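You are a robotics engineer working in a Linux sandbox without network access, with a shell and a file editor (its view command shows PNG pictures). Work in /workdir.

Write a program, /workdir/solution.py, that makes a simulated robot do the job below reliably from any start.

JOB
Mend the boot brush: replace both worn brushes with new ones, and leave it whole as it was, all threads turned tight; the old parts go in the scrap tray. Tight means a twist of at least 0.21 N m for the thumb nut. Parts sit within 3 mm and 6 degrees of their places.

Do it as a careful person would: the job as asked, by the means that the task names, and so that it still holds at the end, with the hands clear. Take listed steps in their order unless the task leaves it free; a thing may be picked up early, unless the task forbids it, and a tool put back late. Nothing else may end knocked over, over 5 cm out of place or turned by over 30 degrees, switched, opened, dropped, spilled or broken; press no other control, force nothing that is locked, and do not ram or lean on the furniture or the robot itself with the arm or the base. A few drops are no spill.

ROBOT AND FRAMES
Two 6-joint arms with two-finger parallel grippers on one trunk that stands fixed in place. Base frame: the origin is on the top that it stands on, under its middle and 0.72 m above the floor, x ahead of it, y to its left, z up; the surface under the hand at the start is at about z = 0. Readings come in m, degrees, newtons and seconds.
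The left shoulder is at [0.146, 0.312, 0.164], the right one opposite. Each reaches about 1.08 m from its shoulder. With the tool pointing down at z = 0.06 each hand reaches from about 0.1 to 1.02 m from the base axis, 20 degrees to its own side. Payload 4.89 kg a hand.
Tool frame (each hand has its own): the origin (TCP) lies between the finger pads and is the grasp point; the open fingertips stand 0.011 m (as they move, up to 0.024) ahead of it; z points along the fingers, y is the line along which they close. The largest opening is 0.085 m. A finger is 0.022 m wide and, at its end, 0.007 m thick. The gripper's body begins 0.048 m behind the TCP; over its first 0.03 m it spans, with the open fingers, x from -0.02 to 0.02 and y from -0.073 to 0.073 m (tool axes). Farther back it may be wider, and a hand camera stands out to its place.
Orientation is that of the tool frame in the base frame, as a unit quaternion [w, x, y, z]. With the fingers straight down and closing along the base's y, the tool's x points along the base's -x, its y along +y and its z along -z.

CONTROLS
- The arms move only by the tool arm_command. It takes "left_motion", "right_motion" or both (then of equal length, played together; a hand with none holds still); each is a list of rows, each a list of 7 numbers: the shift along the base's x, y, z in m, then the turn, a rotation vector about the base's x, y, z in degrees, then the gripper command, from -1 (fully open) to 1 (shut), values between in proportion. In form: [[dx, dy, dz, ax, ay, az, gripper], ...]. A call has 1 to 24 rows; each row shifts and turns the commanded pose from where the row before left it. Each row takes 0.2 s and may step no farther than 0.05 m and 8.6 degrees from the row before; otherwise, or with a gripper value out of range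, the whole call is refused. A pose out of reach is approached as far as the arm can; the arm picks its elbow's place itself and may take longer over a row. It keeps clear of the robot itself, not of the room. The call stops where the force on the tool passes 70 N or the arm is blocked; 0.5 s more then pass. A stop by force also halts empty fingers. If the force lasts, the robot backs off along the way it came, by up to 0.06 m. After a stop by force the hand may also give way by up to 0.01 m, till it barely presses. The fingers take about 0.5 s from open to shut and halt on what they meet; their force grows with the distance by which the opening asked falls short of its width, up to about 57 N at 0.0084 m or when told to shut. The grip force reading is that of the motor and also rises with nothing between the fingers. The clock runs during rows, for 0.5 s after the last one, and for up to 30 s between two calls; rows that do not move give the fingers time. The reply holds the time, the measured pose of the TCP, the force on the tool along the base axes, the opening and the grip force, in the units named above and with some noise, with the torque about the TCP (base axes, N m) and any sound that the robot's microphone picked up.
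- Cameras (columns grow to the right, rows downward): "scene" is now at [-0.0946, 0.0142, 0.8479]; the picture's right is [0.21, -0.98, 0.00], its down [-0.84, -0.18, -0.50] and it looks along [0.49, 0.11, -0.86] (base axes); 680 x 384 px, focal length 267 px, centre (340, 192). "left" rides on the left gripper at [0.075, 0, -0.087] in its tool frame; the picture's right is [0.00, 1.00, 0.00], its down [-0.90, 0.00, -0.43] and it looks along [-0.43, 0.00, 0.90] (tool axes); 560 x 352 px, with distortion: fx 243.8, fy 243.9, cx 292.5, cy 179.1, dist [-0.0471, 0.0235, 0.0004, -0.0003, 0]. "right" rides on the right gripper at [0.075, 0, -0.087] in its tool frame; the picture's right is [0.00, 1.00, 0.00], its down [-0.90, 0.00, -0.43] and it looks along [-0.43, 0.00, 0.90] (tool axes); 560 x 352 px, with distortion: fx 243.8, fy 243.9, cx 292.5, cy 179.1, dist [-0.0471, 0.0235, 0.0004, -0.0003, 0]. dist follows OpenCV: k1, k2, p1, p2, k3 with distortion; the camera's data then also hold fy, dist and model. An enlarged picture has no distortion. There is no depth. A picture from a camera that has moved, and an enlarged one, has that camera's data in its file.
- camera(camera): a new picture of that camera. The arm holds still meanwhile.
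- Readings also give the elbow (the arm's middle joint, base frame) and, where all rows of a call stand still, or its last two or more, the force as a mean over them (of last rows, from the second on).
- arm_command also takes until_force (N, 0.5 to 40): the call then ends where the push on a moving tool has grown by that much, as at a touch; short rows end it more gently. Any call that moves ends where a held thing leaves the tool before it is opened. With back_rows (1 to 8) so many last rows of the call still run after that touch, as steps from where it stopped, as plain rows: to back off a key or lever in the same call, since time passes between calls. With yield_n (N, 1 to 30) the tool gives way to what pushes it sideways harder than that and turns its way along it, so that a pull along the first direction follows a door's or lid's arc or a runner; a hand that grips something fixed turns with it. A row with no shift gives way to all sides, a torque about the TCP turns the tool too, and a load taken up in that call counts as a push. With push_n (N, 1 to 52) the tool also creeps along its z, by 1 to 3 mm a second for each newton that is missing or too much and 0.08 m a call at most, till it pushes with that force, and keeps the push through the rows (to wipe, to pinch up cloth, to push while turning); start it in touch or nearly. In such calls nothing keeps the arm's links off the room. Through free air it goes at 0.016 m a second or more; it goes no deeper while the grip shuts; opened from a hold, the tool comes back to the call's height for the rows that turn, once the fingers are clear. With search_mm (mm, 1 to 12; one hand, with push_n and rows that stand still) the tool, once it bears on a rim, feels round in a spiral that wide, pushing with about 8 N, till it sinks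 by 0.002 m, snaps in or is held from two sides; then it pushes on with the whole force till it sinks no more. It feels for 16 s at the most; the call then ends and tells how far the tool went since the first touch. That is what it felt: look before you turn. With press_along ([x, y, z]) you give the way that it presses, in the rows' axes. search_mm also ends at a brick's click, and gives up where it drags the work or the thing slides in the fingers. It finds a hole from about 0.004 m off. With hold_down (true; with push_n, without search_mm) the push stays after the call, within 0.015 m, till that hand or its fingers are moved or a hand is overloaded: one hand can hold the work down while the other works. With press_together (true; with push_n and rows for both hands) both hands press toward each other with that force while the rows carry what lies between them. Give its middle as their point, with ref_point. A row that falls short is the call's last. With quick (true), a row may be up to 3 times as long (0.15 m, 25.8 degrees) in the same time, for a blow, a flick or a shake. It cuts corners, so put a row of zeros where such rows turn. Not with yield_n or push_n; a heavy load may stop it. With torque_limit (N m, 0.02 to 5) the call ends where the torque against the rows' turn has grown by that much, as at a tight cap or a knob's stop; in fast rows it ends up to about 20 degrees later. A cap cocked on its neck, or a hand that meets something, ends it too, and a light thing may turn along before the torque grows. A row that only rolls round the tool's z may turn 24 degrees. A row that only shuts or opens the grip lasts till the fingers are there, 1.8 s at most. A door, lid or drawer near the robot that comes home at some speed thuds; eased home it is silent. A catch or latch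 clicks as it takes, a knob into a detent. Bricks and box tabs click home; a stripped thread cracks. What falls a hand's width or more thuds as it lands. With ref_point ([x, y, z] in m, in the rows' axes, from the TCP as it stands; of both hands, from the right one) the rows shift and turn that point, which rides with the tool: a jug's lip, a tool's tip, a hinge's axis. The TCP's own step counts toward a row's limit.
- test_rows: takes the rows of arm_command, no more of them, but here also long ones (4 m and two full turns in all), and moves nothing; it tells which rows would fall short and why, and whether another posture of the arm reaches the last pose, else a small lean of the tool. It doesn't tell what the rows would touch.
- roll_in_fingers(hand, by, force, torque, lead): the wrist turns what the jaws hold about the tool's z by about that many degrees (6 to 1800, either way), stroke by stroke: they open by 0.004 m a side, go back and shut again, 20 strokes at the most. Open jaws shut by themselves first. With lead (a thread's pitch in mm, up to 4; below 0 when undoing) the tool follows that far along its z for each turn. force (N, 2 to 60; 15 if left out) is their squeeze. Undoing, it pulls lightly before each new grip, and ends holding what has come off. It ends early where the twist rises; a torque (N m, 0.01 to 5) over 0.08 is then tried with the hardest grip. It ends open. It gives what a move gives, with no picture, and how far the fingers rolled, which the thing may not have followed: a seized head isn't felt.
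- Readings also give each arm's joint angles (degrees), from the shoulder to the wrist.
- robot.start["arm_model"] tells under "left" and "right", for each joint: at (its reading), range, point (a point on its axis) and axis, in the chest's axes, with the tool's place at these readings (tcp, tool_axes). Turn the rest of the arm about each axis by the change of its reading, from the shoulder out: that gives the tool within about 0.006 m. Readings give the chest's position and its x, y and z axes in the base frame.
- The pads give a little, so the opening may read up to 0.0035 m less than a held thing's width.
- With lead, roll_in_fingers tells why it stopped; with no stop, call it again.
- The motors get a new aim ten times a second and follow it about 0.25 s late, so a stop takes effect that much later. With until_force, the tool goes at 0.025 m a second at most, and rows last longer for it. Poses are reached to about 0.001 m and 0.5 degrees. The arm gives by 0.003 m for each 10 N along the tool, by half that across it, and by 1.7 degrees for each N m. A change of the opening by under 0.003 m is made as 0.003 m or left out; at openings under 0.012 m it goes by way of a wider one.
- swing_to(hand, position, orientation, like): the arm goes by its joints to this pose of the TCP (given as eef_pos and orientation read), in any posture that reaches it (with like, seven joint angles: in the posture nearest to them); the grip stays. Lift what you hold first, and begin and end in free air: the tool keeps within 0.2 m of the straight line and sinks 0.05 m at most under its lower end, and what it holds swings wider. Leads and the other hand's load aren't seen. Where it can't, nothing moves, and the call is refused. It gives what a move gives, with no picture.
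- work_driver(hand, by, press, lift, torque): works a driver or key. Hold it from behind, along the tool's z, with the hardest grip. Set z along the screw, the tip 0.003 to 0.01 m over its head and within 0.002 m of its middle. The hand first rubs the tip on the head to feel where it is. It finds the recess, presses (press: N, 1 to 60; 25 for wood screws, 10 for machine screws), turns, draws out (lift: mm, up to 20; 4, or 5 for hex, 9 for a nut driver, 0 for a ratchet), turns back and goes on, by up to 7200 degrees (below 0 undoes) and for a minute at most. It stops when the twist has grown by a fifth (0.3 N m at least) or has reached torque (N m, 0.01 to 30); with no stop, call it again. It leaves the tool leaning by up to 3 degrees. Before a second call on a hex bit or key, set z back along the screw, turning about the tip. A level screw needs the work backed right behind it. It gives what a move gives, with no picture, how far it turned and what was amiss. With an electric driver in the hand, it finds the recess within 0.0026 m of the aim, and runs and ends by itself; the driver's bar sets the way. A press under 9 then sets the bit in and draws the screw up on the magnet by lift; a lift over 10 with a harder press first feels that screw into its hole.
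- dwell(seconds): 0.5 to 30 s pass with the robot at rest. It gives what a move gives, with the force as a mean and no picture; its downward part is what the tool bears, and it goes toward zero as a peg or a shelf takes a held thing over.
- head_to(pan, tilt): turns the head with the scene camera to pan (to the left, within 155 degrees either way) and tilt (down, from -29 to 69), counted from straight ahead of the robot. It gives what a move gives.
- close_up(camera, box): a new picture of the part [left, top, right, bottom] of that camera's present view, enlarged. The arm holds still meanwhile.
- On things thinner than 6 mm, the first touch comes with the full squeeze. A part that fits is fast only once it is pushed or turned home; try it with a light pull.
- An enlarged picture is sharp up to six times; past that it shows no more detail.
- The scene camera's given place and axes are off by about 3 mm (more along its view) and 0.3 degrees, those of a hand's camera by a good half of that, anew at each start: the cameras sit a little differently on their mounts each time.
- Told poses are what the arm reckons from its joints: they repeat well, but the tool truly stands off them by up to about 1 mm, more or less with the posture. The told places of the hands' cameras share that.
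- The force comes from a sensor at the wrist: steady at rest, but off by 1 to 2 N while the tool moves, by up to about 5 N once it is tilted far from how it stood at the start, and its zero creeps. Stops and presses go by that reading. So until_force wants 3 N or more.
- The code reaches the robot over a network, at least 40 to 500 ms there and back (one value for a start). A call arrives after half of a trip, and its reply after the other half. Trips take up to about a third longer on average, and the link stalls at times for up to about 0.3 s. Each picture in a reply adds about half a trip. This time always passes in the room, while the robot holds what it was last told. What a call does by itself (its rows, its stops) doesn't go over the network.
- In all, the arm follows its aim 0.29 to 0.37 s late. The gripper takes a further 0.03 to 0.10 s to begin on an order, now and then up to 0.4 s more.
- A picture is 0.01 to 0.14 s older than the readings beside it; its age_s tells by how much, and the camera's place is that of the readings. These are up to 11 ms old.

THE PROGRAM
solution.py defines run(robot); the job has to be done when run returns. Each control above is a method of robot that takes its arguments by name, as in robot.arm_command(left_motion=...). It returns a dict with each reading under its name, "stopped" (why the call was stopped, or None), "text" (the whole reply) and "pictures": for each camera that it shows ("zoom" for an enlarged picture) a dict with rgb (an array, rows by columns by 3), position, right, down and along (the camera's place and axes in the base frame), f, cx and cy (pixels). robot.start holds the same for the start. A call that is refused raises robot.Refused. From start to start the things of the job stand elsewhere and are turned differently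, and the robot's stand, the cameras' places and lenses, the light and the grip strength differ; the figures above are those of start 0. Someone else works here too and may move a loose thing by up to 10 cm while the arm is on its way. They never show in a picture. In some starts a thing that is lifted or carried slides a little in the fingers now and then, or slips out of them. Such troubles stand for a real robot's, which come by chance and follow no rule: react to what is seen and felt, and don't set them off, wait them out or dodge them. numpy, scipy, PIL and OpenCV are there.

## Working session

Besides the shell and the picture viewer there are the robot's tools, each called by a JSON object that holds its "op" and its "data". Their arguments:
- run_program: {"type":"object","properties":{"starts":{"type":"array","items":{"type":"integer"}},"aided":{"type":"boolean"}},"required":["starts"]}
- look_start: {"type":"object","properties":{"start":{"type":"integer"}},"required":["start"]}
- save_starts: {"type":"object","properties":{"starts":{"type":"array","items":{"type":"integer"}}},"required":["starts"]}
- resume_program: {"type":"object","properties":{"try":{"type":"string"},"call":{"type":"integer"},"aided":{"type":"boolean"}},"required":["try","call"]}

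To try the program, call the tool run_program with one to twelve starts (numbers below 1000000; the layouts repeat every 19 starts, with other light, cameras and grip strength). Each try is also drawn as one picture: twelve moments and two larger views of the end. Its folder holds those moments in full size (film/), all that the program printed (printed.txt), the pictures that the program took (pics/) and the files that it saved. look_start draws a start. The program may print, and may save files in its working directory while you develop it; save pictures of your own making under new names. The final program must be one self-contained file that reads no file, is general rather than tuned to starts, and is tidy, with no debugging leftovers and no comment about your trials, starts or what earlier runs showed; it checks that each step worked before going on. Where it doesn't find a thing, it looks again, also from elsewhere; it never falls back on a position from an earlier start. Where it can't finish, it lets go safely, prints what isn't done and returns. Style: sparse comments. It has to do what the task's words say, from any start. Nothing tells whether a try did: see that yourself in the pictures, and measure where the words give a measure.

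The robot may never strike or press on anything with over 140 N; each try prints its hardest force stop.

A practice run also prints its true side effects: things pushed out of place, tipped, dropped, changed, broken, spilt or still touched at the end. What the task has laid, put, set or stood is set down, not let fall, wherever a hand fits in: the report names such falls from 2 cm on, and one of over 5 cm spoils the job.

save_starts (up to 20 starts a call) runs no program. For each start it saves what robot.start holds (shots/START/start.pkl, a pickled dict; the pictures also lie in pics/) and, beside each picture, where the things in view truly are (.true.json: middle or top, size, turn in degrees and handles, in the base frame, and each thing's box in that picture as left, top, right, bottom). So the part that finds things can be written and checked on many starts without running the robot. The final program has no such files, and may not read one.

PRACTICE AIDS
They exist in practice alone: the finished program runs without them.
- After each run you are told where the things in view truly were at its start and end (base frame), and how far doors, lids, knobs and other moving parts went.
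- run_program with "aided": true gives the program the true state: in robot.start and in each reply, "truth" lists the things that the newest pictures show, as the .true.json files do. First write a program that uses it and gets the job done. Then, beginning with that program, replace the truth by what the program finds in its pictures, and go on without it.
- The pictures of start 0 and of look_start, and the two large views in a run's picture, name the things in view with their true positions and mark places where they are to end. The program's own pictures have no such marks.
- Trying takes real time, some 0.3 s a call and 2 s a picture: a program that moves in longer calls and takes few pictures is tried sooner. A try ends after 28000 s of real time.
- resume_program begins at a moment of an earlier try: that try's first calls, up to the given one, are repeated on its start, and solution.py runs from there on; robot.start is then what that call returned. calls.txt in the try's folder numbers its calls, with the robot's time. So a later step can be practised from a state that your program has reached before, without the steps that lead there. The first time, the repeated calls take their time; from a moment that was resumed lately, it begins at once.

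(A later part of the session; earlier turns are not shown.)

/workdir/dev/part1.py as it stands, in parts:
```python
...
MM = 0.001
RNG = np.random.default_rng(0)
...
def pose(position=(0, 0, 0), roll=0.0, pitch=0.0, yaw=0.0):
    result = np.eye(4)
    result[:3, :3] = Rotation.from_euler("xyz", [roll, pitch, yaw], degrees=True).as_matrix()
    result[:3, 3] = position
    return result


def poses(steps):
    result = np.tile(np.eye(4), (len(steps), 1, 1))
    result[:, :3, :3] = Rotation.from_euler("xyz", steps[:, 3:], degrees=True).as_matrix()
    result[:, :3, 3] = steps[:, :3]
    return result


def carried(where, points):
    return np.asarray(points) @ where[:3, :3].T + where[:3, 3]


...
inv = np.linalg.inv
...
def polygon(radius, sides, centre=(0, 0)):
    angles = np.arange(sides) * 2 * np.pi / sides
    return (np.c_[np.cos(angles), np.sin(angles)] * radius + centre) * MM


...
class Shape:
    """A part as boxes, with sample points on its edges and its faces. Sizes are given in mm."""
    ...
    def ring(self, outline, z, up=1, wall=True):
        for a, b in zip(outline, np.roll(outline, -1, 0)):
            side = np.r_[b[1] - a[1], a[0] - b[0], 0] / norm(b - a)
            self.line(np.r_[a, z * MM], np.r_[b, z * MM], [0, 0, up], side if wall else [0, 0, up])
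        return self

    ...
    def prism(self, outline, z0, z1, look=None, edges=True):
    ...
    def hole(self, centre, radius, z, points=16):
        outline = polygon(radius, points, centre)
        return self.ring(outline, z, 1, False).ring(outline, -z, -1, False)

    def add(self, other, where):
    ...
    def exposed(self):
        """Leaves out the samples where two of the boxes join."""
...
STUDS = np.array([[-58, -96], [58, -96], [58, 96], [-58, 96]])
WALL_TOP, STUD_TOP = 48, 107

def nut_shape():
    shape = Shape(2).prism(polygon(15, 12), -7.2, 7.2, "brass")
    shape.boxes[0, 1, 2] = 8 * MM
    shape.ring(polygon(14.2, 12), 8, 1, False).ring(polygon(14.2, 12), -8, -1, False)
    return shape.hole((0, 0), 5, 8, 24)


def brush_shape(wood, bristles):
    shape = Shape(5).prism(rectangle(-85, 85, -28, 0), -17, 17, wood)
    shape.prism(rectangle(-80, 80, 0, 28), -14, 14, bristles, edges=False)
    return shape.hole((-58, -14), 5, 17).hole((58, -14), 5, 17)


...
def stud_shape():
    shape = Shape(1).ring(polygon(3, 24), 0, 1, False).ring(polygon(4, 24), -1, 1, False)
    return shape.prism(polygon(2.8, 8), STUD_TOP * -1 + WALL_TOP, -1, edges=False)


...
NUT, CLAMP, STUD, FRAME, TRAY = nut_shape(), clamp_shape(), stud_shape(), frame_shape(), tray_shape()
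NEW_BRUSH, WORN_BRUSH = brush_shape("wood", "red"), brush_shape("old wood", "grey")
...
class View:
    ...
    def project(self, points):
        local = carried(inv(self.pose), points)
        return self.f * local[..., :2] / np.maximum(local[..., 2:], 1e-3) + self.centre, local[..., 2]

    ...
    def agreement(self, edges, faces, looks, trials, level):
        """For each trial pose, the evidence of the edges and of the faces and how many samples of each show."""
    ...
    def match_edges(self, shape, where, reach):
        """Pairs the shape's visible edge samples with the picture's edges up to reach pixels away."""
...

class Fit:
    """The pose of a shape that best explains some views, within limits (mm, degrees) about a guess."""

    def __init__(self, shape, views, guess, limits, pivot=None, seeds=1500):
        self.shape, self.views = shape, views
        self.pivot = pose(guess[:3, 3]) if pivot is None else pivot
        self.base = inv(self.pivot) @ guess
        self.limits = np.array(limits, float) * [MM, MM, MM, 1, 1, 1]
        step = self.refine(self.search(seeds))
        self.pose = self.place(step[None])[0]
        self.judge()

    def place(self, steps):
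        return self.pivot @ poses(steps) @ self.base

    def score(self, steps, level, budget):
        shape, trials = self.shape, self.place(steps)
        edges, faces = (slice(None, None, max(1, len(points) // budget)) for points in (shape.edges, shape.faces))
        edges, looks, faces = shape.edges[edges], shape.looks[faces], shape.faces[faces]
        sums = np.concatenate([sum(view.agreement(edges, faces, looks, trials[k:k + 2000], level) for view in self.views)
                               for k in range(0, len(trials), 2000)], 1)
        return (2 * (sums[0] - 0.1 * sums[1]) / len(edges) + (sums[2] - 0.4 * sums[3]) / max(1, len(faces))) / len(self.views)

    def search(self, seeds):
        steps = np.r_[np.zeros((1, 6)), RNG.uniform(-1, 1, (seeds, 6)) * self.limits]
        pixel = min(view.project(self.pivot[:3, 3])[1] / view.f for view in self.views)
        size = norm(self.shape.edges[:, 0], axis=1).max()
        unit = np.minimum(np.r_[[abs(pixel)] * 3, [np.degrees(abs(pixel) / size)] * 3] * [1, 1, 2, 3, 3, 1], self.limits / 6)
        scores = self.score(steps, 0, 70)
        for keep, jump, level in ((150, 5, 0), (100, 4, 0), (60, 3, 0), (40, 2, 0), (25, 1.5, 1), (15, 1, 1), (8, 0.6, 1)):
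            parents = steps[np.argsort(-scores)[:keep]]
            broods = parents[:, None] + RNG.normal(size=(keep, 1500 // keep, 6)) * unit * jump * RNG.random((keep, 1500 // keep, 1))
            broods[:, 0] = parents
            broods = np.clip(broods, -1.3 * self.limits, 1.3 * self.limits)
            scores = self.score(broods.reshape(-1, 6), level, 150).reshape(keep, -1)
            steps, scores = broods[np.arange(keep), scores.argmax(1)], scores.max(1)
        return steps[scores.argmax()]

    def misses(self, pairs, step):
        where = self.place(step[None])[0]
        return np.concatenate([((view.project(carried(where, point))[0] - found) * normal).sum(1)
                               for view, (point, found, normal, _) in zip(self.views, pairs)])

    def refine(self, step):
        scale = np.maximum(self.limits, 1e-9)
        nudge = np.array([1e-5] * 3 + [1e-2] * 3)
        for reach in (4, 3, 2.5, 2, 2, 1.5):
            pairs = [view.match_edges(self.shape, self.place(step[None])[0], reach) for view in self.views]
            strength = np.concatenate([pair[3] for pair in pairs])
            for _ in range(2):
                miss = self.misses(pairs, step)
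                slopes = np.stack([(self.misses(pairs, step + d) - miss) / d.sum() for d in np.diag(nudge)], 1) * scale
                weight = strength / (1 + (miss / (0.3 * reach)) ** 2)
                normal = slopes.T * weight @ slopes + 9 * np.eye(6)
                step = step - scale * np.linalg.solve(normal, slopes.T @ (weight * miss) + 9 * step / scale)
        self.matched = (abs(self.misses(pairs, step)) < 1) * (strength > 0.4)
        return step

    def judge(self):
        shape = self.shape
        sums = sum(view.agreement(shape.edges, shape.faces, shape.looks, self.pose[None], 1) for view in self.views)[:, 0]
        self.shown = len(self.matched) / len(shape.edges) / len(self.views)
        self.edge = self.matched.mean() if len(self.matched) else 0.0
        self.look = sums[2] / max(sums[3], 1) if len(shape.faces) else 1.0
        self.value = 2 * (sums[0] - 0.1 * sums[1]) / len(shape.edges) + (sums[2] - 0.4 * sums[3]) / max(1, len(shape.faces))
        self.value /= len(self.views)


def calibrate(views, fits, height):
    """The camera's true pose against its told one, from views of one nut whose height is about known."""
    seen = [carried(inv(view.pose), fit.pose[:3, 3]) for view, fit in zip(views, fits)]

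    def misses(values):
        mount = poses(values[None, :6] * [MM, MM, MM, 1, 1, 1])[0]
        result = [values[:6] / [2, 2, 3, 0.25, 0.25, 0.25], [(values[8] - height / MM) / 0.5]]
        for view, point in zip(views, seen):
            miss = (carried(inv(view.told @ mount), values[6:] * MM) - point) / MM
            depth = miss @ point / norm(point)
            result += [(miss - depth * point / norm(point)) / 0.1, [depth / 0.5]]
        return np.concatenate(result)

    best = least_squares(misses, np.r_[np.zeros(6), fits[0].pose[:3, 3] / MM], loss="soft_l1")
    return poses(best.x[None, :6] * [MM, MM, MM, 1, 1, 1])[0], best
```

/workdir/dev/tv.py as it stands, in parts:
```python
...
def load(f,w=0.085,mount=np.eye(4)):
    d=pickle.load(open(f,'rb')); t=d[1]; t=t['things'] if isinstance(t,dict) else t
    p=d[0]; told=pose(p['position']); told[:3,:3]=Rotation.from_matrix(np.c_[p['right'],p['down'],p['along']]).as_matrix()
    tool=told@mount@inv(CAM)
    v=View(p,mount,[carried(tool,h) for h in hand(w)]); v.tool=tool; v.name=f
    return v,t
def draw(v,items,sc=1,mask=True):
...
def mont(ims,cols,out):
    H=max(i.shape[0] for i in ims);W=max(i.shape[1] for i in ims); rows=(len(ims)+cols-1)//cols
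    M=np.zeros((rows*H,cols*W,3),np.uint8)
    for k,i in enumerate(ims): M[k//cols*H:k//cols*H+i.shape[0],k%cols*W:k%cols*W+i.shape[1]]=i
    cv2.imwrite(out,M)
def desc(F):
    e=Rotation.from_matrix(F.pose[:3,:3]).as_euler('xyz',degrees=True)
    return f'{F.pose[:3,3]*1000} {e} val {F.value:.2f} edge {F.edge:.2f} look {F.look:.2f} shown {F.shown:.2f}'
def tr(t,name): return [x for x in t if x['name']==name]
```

View /workdir/pics/a.png

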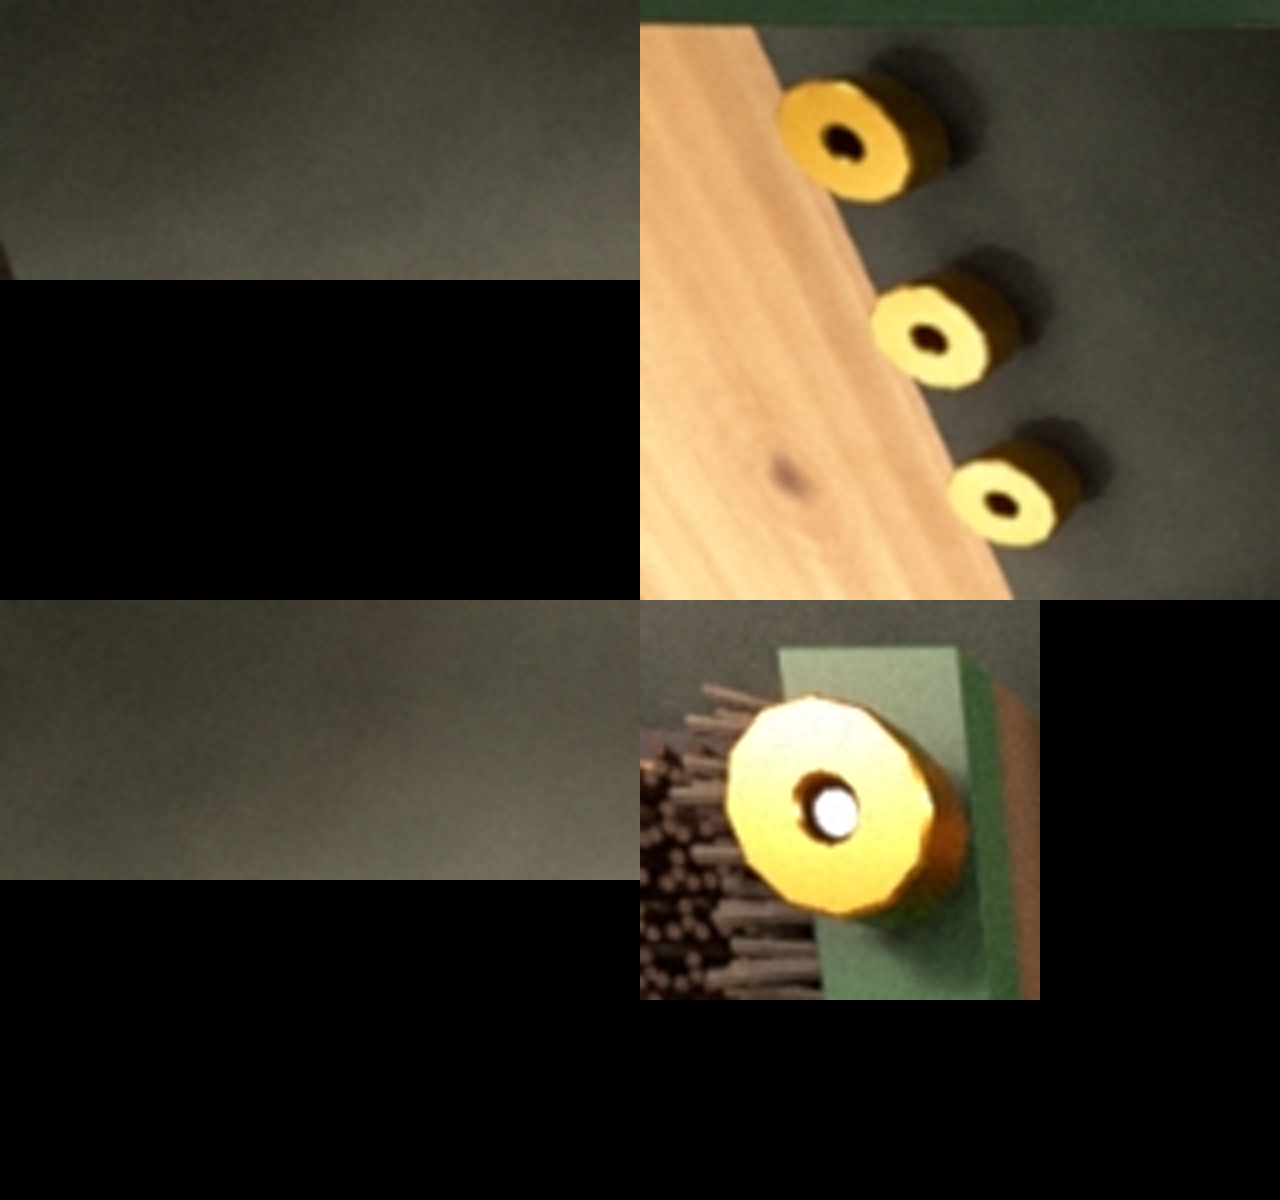

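```bash
cd /workdir && python3 - <<'E'
s=open('dev/part1.py').read()
a=s.index('def nut_shape'); b=s.index('def brush_shape')
s=s[:a]+'''def nut_shape():
    shape = Shape(2).prism(polygon(15, 12), -3.2, 7.2, "brass")
    shape.boxes[0] = [[0, 0, 0], [14.5 * MM, 14.5 * MM, 8 * MM]]
    shape.ring(polygon(14.2, 12), 8, 1, False).ring(polygon(14.2, 12), -4, -1, False)
    return shape.hole((0, 0), 5, 8, 24)


'''+s[b:]
s=s.replace(".ring(polygon(4, 24), -1, 1, False)",".ring(polygon(4, 24), -2.3, 1, False)").replace("STUD_TOP * -1 + WALL_TOP, -1,","WALL_TOP - STUD_TOP, -3,")
a=s.index('class Fit'); b=s.index('def calibrate')
s=s[:a]+'''class Fit:
    """The pose of a shape that best explains some views, within limits (mm, degrees) about a guess."""

    NUDGE = np.array([1e-5] * 3 + [1e-2] * 3)

    def __init__(self, shape, views, guess, limits, pivot=None, seeds=2000):
        self.shape, self.views = shape, views
        self.pivot = pose(guess[:3, 3]) if pivot is None else pivot
        self.base = inv(self.pivot) @ guess
        self.limits = np.maximum(np.array(limits) * [MM, MM, MM, 1, 1, 1], 1e-9)
        finalists = [self.refine(step) for step in self.search(seeds)]
        self.value, self.edge, self.look, self.shown, self.pose = max(finalists, key=lambda entry: entry[0])

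    def place(self, steps):
        return self.pivot @ poses(steps.reshape(-1, 6)) @ self.base

    def evidence(self, steps, level, budget):
        shape, trials = self.shape, self.place(steps)
        edges, faces = (slice(None, None, max(1, len(points) // budget)) for points in (shape.edges, shape.faces))
        edges, looks, faces = shape.edges[edges], shape.looks[faces], shape.faces[faces]
        sums = np.concatenate([sum(view.agreement(edges, faces, looks, trials[k:k + 2000], level) for view in self.views)
                               for k in range(0, len(trials), 2000)], 1)
        return sums / len(self.views) / np.maximum([[len(edges)]] * 2 + [[len(faces)]] * 2, 1)

    def score(self, steps, level, budget):
        return np.array([2, -0.2, 1, -0.4]) @ self.evidence(steps, level, budget)

    def strides(self, steps):
        """For each trial, a basis of changes that move its outline by about a pixel."""
        points = self.shape.edges[::len(self.shape.edges) // 20, 0]
        trials = self.place(steps[:, None] + np.r_[np.zeros((1, 6)), np.diag(self.NUDGE)])
        points = points @ trials[:, :3, :3].transpose(0, 2, 1) + trials[:, None, :3, 3]
        spots = np.concatenate([view.project(points)[0] for view in self.views], 1).reshape(len(steps), 7, -1)
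        slopes = (spots[:, 1:] - spots[:, :1]) * (self.limits / self.NUDGE)[:, None]
        metric = slopes @ slopes.transpose(0, 2, 1) / spots.shape[2] * 2 + 64 * np.eye(6)
        return inv(np.linalg.cholesky(metric)) * self.limits

    def search(self, seeds):
        steps = np.r_[np.zeros((1, 6)), RNG.uniform(-1, 1, (seeds, 6)) * self.limits]
        scores = self.score(steps, 0, 70)
        for keep, jump, level in ((150, 6, 0), (100, 5, 0), (60, 4, 0), (40, 3, 0), (30, 3, 1), (20, 2, 1), (12, 1, 1)):
            parents, count = steps[np.argsort(-scores)[:keep]], 1800 // keep
            changes = RNG.normal(size=(keep, count, 6)) * RNG.uniform(0, jump, (keep, count, 1))
            changes[:, 0] = 0
            broods = np.clip(parents[:, None] + changes @ self.strides(parents), -1.3 * self.limits, 1.3 * self.limits)
            scores = self.score(broods, level, 150).reshape(keep, count)
            steps, scores = broods[np.arange(keep), scores.argmax(1)], scores.max(1)
        return steps[np.argsort(-scores)[:5]]

    def misses(self, pairs, step):
        where = self.place(step)[0]
        return np.concatenate([((view.project(carried(where, point))[0] - found) * normal).sum(1)
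                               for view, (point, found, normal, _) in zip(self.views, pairs)])

    def refine(self, step):
        for reach in (3, 2.5, 2, 2, 1.5):
            pairs = [view.match_edges(self.shape, self.place(step)[0], reach) for view in self.views]
            strength = np.concatenate([pair[3] for pair in pairs])
            miss = self.misses(pairs, step)
            slopes = np.stack([self.misses(pairs, step + d) - miss for d in np.diag(self.NUDGE)], 1) * self.limits / self.NUDGE
            change = np.zeros(6)
            for _ in range(3):
                weight = strength / (1 + ((miss + slopes @ change) / (0.3 * reach)) ** 2)
                normal = slopes.T * weight @ slopes + 4 * np.eye(6)
                change = -np.linalg.solve(normal, slopes.T @ (weight * miss) + 4 * step / self.limits)
            step = step + change * self.limits
        matched = strength * np.exp(-self.misses(pairs, step) ** 2)
        total = len(self.shape.edges) * len(self.views)
        _, _, agreed, faces = self.evidence(step, 1, 1000)[:, 0]
        value = 2 * (matched - 0.3).sum() / total + agreed - 0.4 * faces
        return value, matched.sum() / max(1, len(matched)), agreed / faces if faces else 1, len(matched) / total, self.place(step)[0]


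'''+s[b:]
open('dev/part1.py','w').write(s)
E
python3 dev/t2.py | grep -v "^ *\[" | cut -c1-140
cat > dev/t4.py <<'E'
from tv import *
ims=[]
def whole(brush=None,clamp=False,nuts=False):
    sh=Shape(8).add(FRAME,pose())
    if brush:
        sh.add(brush,pose([0,-.082,.065])).add(brush,pose([0,.082,.065],yaw=180))
    if clamp: sh.add(CLAMP,pose([0,0,.088]))
    if nuts:
        n=Shape(8).prism(polygon(14.5,12),-4,8,'brass')
        for s in STUDS: sh.add(n,pose(np.r_[s*MM,.102]))
    return sh.exposed()
W=whole(WORN_BRUSH,True,True); print(len(W.edges),len(W.faces),len(NEW_BRUSH.edges),len(NEW_BRUSH.faces),len(CLAMP.edges),len(CLAMP.faces))
for d in sorted(glob.glob('runs/00[89]_start*')):
    v,t=load(d+'/s0.pkl'); v1,_=load(d+'/s1.pkl'); t0=time.time()
    F=Fit(W,[v,v1],pose([.37,.15,.009]),[150,400,0,0,0,180],seeds=30000); print(d,'frame',desc(F),f'{time.time()-t0:.1f}')
    T=Fit(TRAY,[v,v1],pose([.37,.0,.009]),[150,500,0,0,0,90],seeds=30000); print('     tray',desc(T))
    it=[(W,F.pose)]
    for k in range(3):
        B=Fit(NEW_BRUSH,[v,v1],pose([.37,.2,.024]),[200,480,5,6,6,180],seeds=40000); print('     brush',desc(B)); it.append((NEW_BRUSH,B.pose))
        if k==1: ims.append(draw(v,it))
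        for u in(v,v1): cv2.fillConvexPoly(u.free,cv2.convexHull(u.project(carried(B.pose,[[x,y,z] for x in(-.085,.085) for y in(-.028,.028) for z in(-.017,.017)]))[0].astype(np.int32)),0)
    print('     ',[(x['centre'],x['yaw']-90,x['tilt']) for x in tr(t,'new brush')])
    if len(ims)<3: ims.append(draw(v1,[(TRAY,T.pose)]))
mont(ims[:9],3,'pics/a.png')
E
python3 dev/t4.py
```

```text
5 n0 [310.81 302.69 110.9 ] [0.  0.  0.3] val 0.65 edge 0.80 look 1.00 shown 0.50
5 cal0 [310.78 302.88 110.99] [0.   0.   0.33] val 0.75 edge 0.82 look 0.71 shown 0.57
5 cal120 [313.12 304.47 110.89] [0.   0.   0.13] val 0.77 edge 0.86 look 0.69 shown 0.57
5 cal-120 [310.58 305.91 111.09] [0.   0.   0.26] val 0.52 edge 0.87 look 0.15 shown 0.57
   n0 [0.312, 0.306, 0.111] [311.52 304.36 110.94] [0.   0.   0.15] val 0.65 edge 0.80 look 1.00 shown 0.50
   cal0 [0.312, 0.306, 0.111] [311.48 304.39 111.1 ] [0.   0.   0.21] val 0.75 edge 0.83 look 0.71 shown 0.57
   cal120 [0.312, 0.306, 0.111] [311.47 304.32 110.99] [ 0.    0.   -0.02] val 0.77 edge 0.85 look 0.69 shown 0.57
   cal-120 [0.312, 0.306, 0.111] [311.53 304.55 111.21] [0.   0.   0.11] val 0.52 edge 0.87 look 0.15 shown 0.57
   held0 [0.312, 0.306, 0.143] [311.91 304.53 143.05] [0.   0.41 4.11] val 0.61 edge 0.78 look 0.95 shown 0.41
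   held1 [0.388, 0.305, 0.143] [387.35 304.08 142.45] [ 0.    0.1  -1.27] val 0.56 edge 0.73 look 0.90 shown 0.41
   mat0 [0.36, 0.0, 0.017] [360.04  -1.95  17.25] [ 0.    0.   -1.81] val 0.75 edge 0.88 look 0.98 shown 0.50
   stud0 [311.51 304.45 116.  ] [-0.  0. -0.] val 1.03 edge 0.81 look 1.00 shown 1.00
   stud1 [311.6  304.37 116.  ] [-0.  0. -0.] val 0.58 edge 0.59 look 1.00 shown 1.00
   stud2 [311.63 304.27 116.  ] [-0.  0. -0.] val 0.79 edge 0.69 look 1.00 shown 1.00
9 n0 [312.6  304.64 112.66] [ 0.    0.   -0.02] val 0.66 edge 0.81 look 1.00 shown 0.50
9 cal0 [312.06 304.31 113.3 ] [ 0.    0.   -0.06] val 0.78 edge 0.83 look 0.75 shown 0.57
9 cal120 [316.01 304.94 112.89] [ 0.    0.   -0.05] val 0.76 edge 0.83 look 0.72 shown 0.57
9 cal-120 [313.88 307.88 113.33] [ 0.    0.   -0.04] val 0.52 edge 0.88 look 0.13 shown 0.57
   n0 [0.312, 0.306, 0.111] [314.14 305.66 110.84] [0.  0.  0.2] val 0.66 edge 0.81 look 1.00 shown 0.50
   cal0 [0.312, 0.306, 0.111] [313.59 305.62 111.57] [0.  0.  0.2] val 0.78 edge 0.83 look 0.75 shown 0.57
   cal120 [0.312, 0.306, 0.111] [314.11 305.62 111.13] [0.   0.   0.16] val 0.75 edge 0.82 look 0.72 shown 0.57
   cal-120 [0.312, 0.306, 0.111] [314.23 305.89 111.58] [0.   0.   0.18] val 0.52 edge 0.88 look 0.13 shown 0.57
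   held0 [0.312, 0.306, 0.143] [313.63 305.68 143.63] [-0.    0.46  7.02] val 0.54 edge 0.76 look 0.84 shown 0.40
   held1 [0.387, 0.306, 0.143] [389.09 305.53 142.97] [0.   0.08 3.11] val 0.48 edge 0.74 look 0.75 shown 0.40
   mat0 [0.36, 0.001, 0.017] [362.45   0.3   17.18] [0.  0.  3.8] val 0.72 edge 0.87 look 1.00 shown 0.50
   stud0 [314.24 305.38 116.  ] [-0.  0. -0.] val 0.95 edge 0.77 look 1.00 shown 1.00
   stud1 [314.25 305.57 116.  ] [-0.  0. -0.] val 0.56 edge 0.58 look 1.00 shown 1.00
   stud2 [314.36 305.47 116.  ] [-0.  0. -0.] val 0.87 edge 0.74 look 1.00 shown 1.00
13 n0 [315.23 306.58 107.9 ] [ 0.    0.   -0.26] val 0.62 edge 0.77 look 1.00 shown 0.50
13 cal0 [314.73 306.33 107.82] [ 0.    0.   -0.16] val 0.78 edge 0.80 look 0.81 shown 0.57
13 cal120 [311.6  307.1  107.45] [ 0.   0.  -0.1] val 0.74 edge 0.82 look 0.71 shown 0.57
13 cal-120 [312.78 304.21 107.73] [ 0.    0.   -0.01] val 0.51 edge 0.86 look 0.16 shown 0.57
   n0 [0.312, 0.306, 0.111] [313.24 305.87 111.18] [ 0.    0.   -0.11] val 0.62 edge 0.77 look 1.00 shown 0.50
   cal0 [0.312, 0.306, 0.111] [312.75 305.77 111.43] [0.   0.   0.01] val 0.78 edge 0.81 look 0.81 shown 0.57
   cal120 [0.312, 0.306, 0.111] [313.05 305.68 111.14] [ 0.    0.   -0.01] val 0.73 edge 0.81 look 0.71 shown 0.57
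   cal-120 [0.312, 0.306, 0.111] [313.26 306.2  111.35] [0.   0.   0.16] val 0.51 edge 0.86 look 0.16 shown 0.57
   held0 [0.313, 0.305, 0.143] [313.7  305.44 142.96] [ 0.    1.43 -7.18] val 0.58 edge 0.79 look 0.77 shown 0.43
   held1 [0.388, 0.306, 0.143] [389.15 305.25 142.54] [  0.     1.19 -11.12] val 0.48 edge 0.73 look 0.66 shown 0.43
   mat0 [0.361, 0.0, 0.017] [362.17  -0.39  17.39] [  0.     0.   -11.52] val 0.76 edge 0.84 look 1.00 shown 0.50
   stud0 [313.37 305.26 116.  ] [-0.  0. -0.] val 0.88 edge 0.74 look 1.00 shown 1.00
   stud1 [313.67 305.53 116.  ] [-0.  0. -0.] val 0.58 edge 0.59 look 1.00 shown 1.00
   stud2 [313.65 305.42 116.  ] [-0.  0. -0.] val 0.81 edge 0.71 look 1.00 shown 1.00
14 n0 [312.55 303.38 106.49] [0.   0.   0.01] val 0.65 edge 0.80 look 1.00 shown 0.50
14 cal0 [312.53 303.36 107.11] [0.   0.   0.21] val 0.73 edge 0.80 look 0.72 shown 0.57
14 cal120 [312.4  306.57 106.54] [ 0.    0.   -0.09] val 0.75 edge 0.83 look 0.71 shown 0.57
14 cal-120 [309.68 304.85 106.84] [0.   0.   0.04] val 0.52 edge 0.89 look 0.10 shown 0.57
   n0 [0.312, 0.306, 0.111] [311.58 304.89 110.64] [0.   0.   0.09] val 0.65 edge 0.80 look 1.00 shown 0.50
   cal0 [0.312, 0.306, 0.111] [311.58 304.92 111.14] [0.  0.  0.2] val 0.74 edge 0.79 look 0.75 shown 0.57
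   cal120 [0.312, 0.306, 0.111] [311.52 304.97 110.6 ] [ 0.    0.   -0.06] val 0.75 edge 0.83 look 0.71 shown 0.57
   cal-120 [0.312, 0.306, 0.111] [311.52 304.91 110.91] [0.   0.   0.12] val 0.51 edge 0.88 look 0.11 shown 0.57
   held0 [0.313, 0.306, 0.144] [312.26 304.36 143.38] [0.   2.05 4.71] val 0.62 edge 0.82 look 0.82 shown 0.43
   held1 [0.388, 0.306, 0.143] [387.75 304.4  142.78] [0.   1.56 0.67] val 0.58 edge 0.77 look 0.82 shown 0.43
   mat0 [0.36, 0.0, 0.017] [359.57  -0.94  16.91] [0.   0.   0.05] val 0.69 edge 0.84 look 1.00 shown 0.50
   stud0 [311.88 304.74 116.  ] [ 0.  0. -0.] val 0.93 edge 0.76 look 1.00 shown 1.00
   stud1 [311.64 304.73 116.  ] [ 0.  0. -0.] val 0.65 edge 0.63 look 1.00 shown 1.00
   stud2 [311.74 304.85 116.  ] [-0.  0. -0.] val 0.94 edge 0.77 look 1.00 shown 1.00
584 548 252 170 432 174
runs/008_start1 frame [368.37 206.77   9.  ] [ 0.    0.   -0.08] val 0.43 edge 0.59 look 0.66 shown 0.52 0.8
     tray [356.91 214.58   9.  ] [0.   0.   0.05] val 0.42 edge 0.51 look 0.37 shown 1.00
     brush [368.61 414.98  26.41] [ -1.37   0.16 179.59] val 0.25 edge 0.77 look 0.61 shown 0.22
     brush [530.24 -11.53  25.01] [ -9.22   2.04 -89.54] val 0.22 edge 0.45 look 0.49 shown 0.59
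     brush [284.37 549.2   25.32] [-0.28 -0.31 90.52] val 0.23 edge 0.65 look 0.60 shown 0.26
      [([0.285, 0.553, 0.026], -270.0, 0), ([0.37, 0.418, 0.026], -180.0, 0)]
runs/008_start10 frame [369.53 208.76   9.  ] [0.   0.   0.02] val 0.44 edge 0.59 look 0.66 shown 0.53 0.8
     tray [ 359.44 -269.81    9.  ] [0.  0.  0.4] val 0.53 edge 0.72 look 0.87 shown 0.50
     brush [399.93 504.27  26.5 ] [ -3.47   0.74 174.12] val 0.30 edge 0.75 look 0.74 shown 0.25
     brush [369.49 417.1   27.02] [ -1.59   0.37 179.96] val 0.19 edge 0.62 look 0.64 shown 0.22
     brush [511.01 -31.12  23.07] [-2.82 -2.02 90.52] val 0.19 edge 0.48 look 0.43 shown 0.49
      [([0.401, 0.505, 0.026], -186.0, 0), ([0.37, 0.418, 0.026], -180.0, 0)]
runs/008_start11 frame [371.39 211.41   9.  ] [ 0.    0.   -0.05] val 0.40 edge 0.56 look 0.66 shown 0.52 0.7
     tray [ 360.08 -267.83    9.  ] [0.   0.   0.53] val 0.55 edge 0.74 look 0.88 shown 0.50
     brush [300.2  578.15  24.08] [-1.43  5.09 71.65] val 0.43 edge 0.84 look 0.62 shown 0.34
     brush [407.16 413.91  25.18] [  -0.37    0.97 -163.48] val 0.30 edge 0.85 look 0.58 shown 0.23
     brush [243.88 267.66  23.3 ] [ -1.24  -2.91 -90.21] val -0.01 edge 0.34 look 0.30 shown 0.50
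      [([0.299, 0.577, 0.025], 71.0, 6), ([0.405, 0.413, 0.026], -163.0, 0)]
runs/008_start12 frame [372.74 210.94   9.  ] [0.   0.   0.12] val 0.40 edge 0.55 look 0.66 shown 0.53 0.7
     tray [ 362.3  -267.59    9.  ] [0.   0.   0.62] val 0.48 edge 0.67 look 0.87 shown 0.50
     brush [365.8  415.18  27.64] [-0.65  3.13 25.98] val 0.27 edge 0.64 look 0.61 shown 0.32
     brush [357.07 583.83  24.81] [  0.2   -4.17 -75.79] val 0.26 edge 0.71 look 0.59 shown 0.26
     brush [214.39 220.89  23.72] [ 9.87 -2.67 89.68] val 0.08 edge 0.42 look 0.29 shown 0.58
      [([0.355, 0.583, 0.024], -76.0, 5), ([0.363, 0.415, 0.026], 26.0, 0)]
runs/008_start15 frame [368.58 213.51   9.  ] [0.   0.   0.03] val 0.43 edge 0.58 look 0.67 shown 0.52 0.7
     tray [332.34 205.34   9.  ] [ 0.    0.   90.12] val 0.50 edge 0.54 look 0.44 shown 1.00
     brush [476.84 440.42  25.37] [ -1.58   0.61 172.86] val 0.31 edge 0.82 look 0.71 shown 0.22
     brush [381.88 599.65  22.58] [-5.68 -2.05 -7.52] val 0.36 edge 0.75 look 0.70 shown 0.32
     brush [530.52 -12.46  26.23] [ -8.07   1.63 -89.6 ] val 0.18 edge 0.42 look 0.47 shown 0.61
      [([0.384, 0.596, 0.02], -8.0, 12), ([0.479, 0.437, 0.026], -187.0, 0)]
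runs/008_start16 frame [367.47 210.82   9.  ] [ 0.    0.   -0.12] val 0.44 edge 0.59 look 0.67 shown 0.52 0.7
     tray [356.29 219.53   9.  ] [0.   0.   0.18] val 0.35 edge 0.49 look 0.33 shown 1.00
     brush [325.55 577.71  23.22] [  0.09   3.22 140.19] val 0.37 edge 0.83 look 0.75 shown 0.27
     brush [477.33 412.61  25.57] [  -0.44   -0.16 -160.62] val 0.28 edge 0.83 look 0.48 shown 0.24
     brush [507.97 -26.08  26.48] [-5.41  0.42 89.72] val 0.20 edge 0.49 look 0.43 shown 0.49
      [([0.327, 0.577, 0.025], -220.0, 6), ([0.481, 0.413, 0.026], -160.0, 0)]
runs/008_start2 frame [369.97 208.9    9.  ] [0.   0.   0.22] val 0.32 edge 0.51 look 0.59 shown 0.53 0.7
     tray [ 357.3  -268.75    9.  ] [0.   0.   0.26] val 0.47 edge 0.69 look 0.72 shown 0.50
     brush [293.15 547.48  25.49] [ -2.78  -1.56 175.85] val 0.33 edge 0.79 look 0.78 shown 0.25
     brush [449.02 559.25  25.7 ] [ -1.78  -1.71 103.79] val 0.32 edge 0.81 look 0.69 shown 0.24
     brush [537.31 -10.14  28.24] [ -1.81  -5.19 -91.54] val 0.29 edge 0.51 look 0.45 shown 0.62
      [([0.294, 0.546, 0.026], -185.0, 0), ([0.448, 0.559, 0.026], -257.0, 0)]
runs/008_start3 frame [366.71 210.76   9.  ] [0.   0.   0.03] val 0.42 edge 0.58 look 0.64 shown 0.52 0.7
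     tray [354.58 217.28   9.  ] [ 0.    0.   -0.01] val 0.37 edge 0.49 look 0.40 shown 1.00
     brush [486.51 432.59  25.6 ] [  0.57  -1.04 -17.14] val 0.28 edge 0.64 look 0.57 shown 0.34
     brush [361.95 591.98  24.12] [ -3.21  -3.45 -53.69] val 0.36 edge 0.74 look 0.66 shown 0.34
     brush [528.25  59.61  27.48] [ -7.5   -6.34 -91.72] val 0.20 edge 0.43 look 0.51 shown 0.59
      [([0.364, 0.591, 0.024], -54.0, 6), ([0.49, 0.431, 0.026], -17.0, 0)]
runs/008_start4 frame [367.31 205.76   9.  ] [0.   0.   0.13] val 0.43 edge 0.58 look 0.67 shown 0.53 0.7
     tray [ 356.16 -272.53    9.  ] [0.   0.   0.55] val 0.50 edge 0.68 look 0.90 shown 0.50
     brush [327.96 565.92  24.73] [ 0.28  4.26 96.72] val 0.30 edge 0.74 look 0.72 shown 0.26
     brush [366.68 413.87  26.74] [ -1.49   0.23 179.95] val 0.24 edge 0.72 look 0.62 shown 0.22
     brush [507.78 -37.41  25.5 ] [-3.64 -5.06 91.62] val 0.17 edge 0.44 look 0.44 shown 0.50
      [([0.331, 0.57, 0.026], -264.0, 6), ([0.37, 0.418, 0.026], -180.0, 0)]
runs/008_start6 frame [371.98 209.02   9.  ] [0.   0.   0.14] val 0.40 edge 0.55 look 0.66 shown 0.53 0.7
     tray [335.74 -64.09   9.  ] [  0.   0. -90.] val 0.45 edge 0.49 look 0.71 shown 0.85
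     brush [394.15 582.16  24.67] [-4.29  3.21 40.62] val 0.31 edge 0.68 look 0.59 shown 0.34
     brush [461.59 422.07  24.64] [ 0.49  4.12 10.63] val 0.25 edge 0.57 look 0.59 shown 0.37
     brush [533.73 -24.22  27.25] [ -8.26   1.42 -89.45] val 0.15 edge 0.40 look 0.45 shown 0.63
      [([0.393, 0.584, 0.024], 41.0, 7), ([0.459, 0.423, 0.026], 11.0, 0)]
runs/008_start7 frame [369.07 209.04   9.  ] [0.   0.   0.07] val 0.44 edge 0.60 look 0.65 shown 0.53 0.7
     tray [332.4  189.94   9.  ] [ 0.    0.   89.95] val 0.69 edge 0.61 look 0.55 shown 1.00
     brush [483.19 471.66  24.86] [-0.36 -0.44 77.13] val 0.41 edge 0.86 look 0.65 shown 0.31
     brush [326.45 583.42  22.98] [-9.31  2.54 16.25] val 0.45 edge 0.89 look 0.71 shown 0.32
     brush [510.39 -31.7   25.37] [-6.02 -0.1  89.72] val 0.15 edge 0.48 look 0.33 shown 0.49
      [([0.328, 0.584, 0.022], 17.0, 12), ([0.484, 0.473, 0.026], 77.0, 0)]
runs/008_start8 frame [366.11 208.36   9.  ] [ 0.    0.   -0.09] val 0.40 edge 0.55 look 0.67 shown 0.52 0.7
     tray [ 355.27 -269.81    9.  ] [0.   0.   0.08] val 0.56 edge 0.75 look 0.83 shown 0.50
     brush [406.62 578.78  23.39] [   0.93   -3.94 -135.2 ] val 0.37 edge 0.83 look 0.73 shown 0.27
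     brush [365.86 416.3   26.3 ] [ -1.34   0.07 179.58] val 0.27 edge 0.80 look 0.62 shown 0.22
     brush [242.24 -35.19  22.98] [  2.07   0.16 -89.82] val -0.01 edge 0.33 look 0.32 shown 0.50
      [([0.411, 0.581, 0.025], -135.0, 5), ([0.37, 0.418, 0.026], -180.0, 0)]
runs/009_start13 frame [370.01 210.01   9.  ] [0.   0.   0.05] val 0.36 edge 0.52 look 0.66 shown 0.53 0.7
     tray [ 359.14 -268.27    9.  ] [ 0.    0.   -0.14] val 0.60 edge 0.80 look 0.84 shown 0.50
     brush [406.51 571.85  23.77] [-0.92  5.88 60.47] val 0.34 edge 0.86 look 0.57 shown 0.26
     brush [399.41 406.66  24.71] [  -0.51   -0.48 -174.87] val 0.28 edge 0.83 look 0.56 shown 0.22
     brush [509.37 -16.49  25.29] [-4.85 -0.51 89.87] val 0.22 edge 0.51 look 0.46 shown 0.47
      [([0.407, 0.574, 0.025], 60.0, 6), ([0.399, 0.408, 0.026], -175.0, 0)]
runs/009_start14 frame [368.76 208.26   9.  ] [0.  0.  0.4] val 0.31 edge 0.48 look 0.63 shown 0.53 0.7
     tray [ 358.46 -270.39    9.  ] [ 0.    0.   -0.07] val 0.60 edge 0.80 look 0.84 shown 0.50
     brush [449.13 405.43  28.52] [1.03 5.64 6.28] val 0.36 edge 0.67 look 0.55 shown 0.43
     brush [366.21 536.31  23.21] [  -2.6    -0.28 -165.78] val 0.35 edge 0.84 look 0.74 shown 0.25
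     brush [508.08 -16.73  25.04] [-2.89 -0.2  90.1 ] val 0.23 edge 0.50 look 0.47 shown 0.47
      [([0.367, 0.539, 0.026], -166.0, 0), ([0.451, 0.408, 0.026], 7.0, 0)]
runs/009_start5 frame [368.57 205.85   9.  ] [0.   0.   0.32] val 0.41 edge 0.58 look 0.64 shown 0.53 0.7
     tray [351.68 214.49   9.  ] [0.   0.   0.73] val 0.47 edge 0.54 look 0.40 shown 1.00
     brush [296.36 523.97  24.13] [  -1.65   -0.35 -174.27] val 0.36 edge 0.85 look 0.77 shown 0.25
     brush [368.3  413.87  24.88] [  -0.7    -0.36 -179.74] val 0.30 edge 0.87 look 0.61 shown 0.22
     brush [369.89 412.46  24.28] [-0.07  0.39  0.72] val 0.04 edge 0.67 look 1.00 shown 0.06
      [([0.298, 0.528, 0.026], -175.0, 0), ([0.37, 0.418, 0.026], -180.0, 0)]
runs/009_start9 frame [370.56 204.72   9.  ] [ 0.    0.   -0.03] val 0.34 edge 0.51 look 0.64 shown 0.53 0.7
     tray [ 357.88 -272.26    9.  ] [0.   0.   0.17] val 0.55 edge 0.74 look 0.87 shown 0.50
     brush [412.77 564.73  26.52] [-0.67 -0.93 22.41] val 0.41 edge 0.87 look 0.58 shown 0.32
     brush [420.61 392.78  26.41] [  -0.76    0.   -163.3 ] val 0.27 edge 0.84 look 0.40 shown 0.25
     brush [537.38 -39.93  28.78] [ -2.01   0.2  -89.91] val 0.25 edge 0.46 look 0.46 shown 0.65
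      [([0.413, 0.57, 0.026], 23.0, 0), ([0.42, 0.398, 0.026], -163.0, 0)]
```

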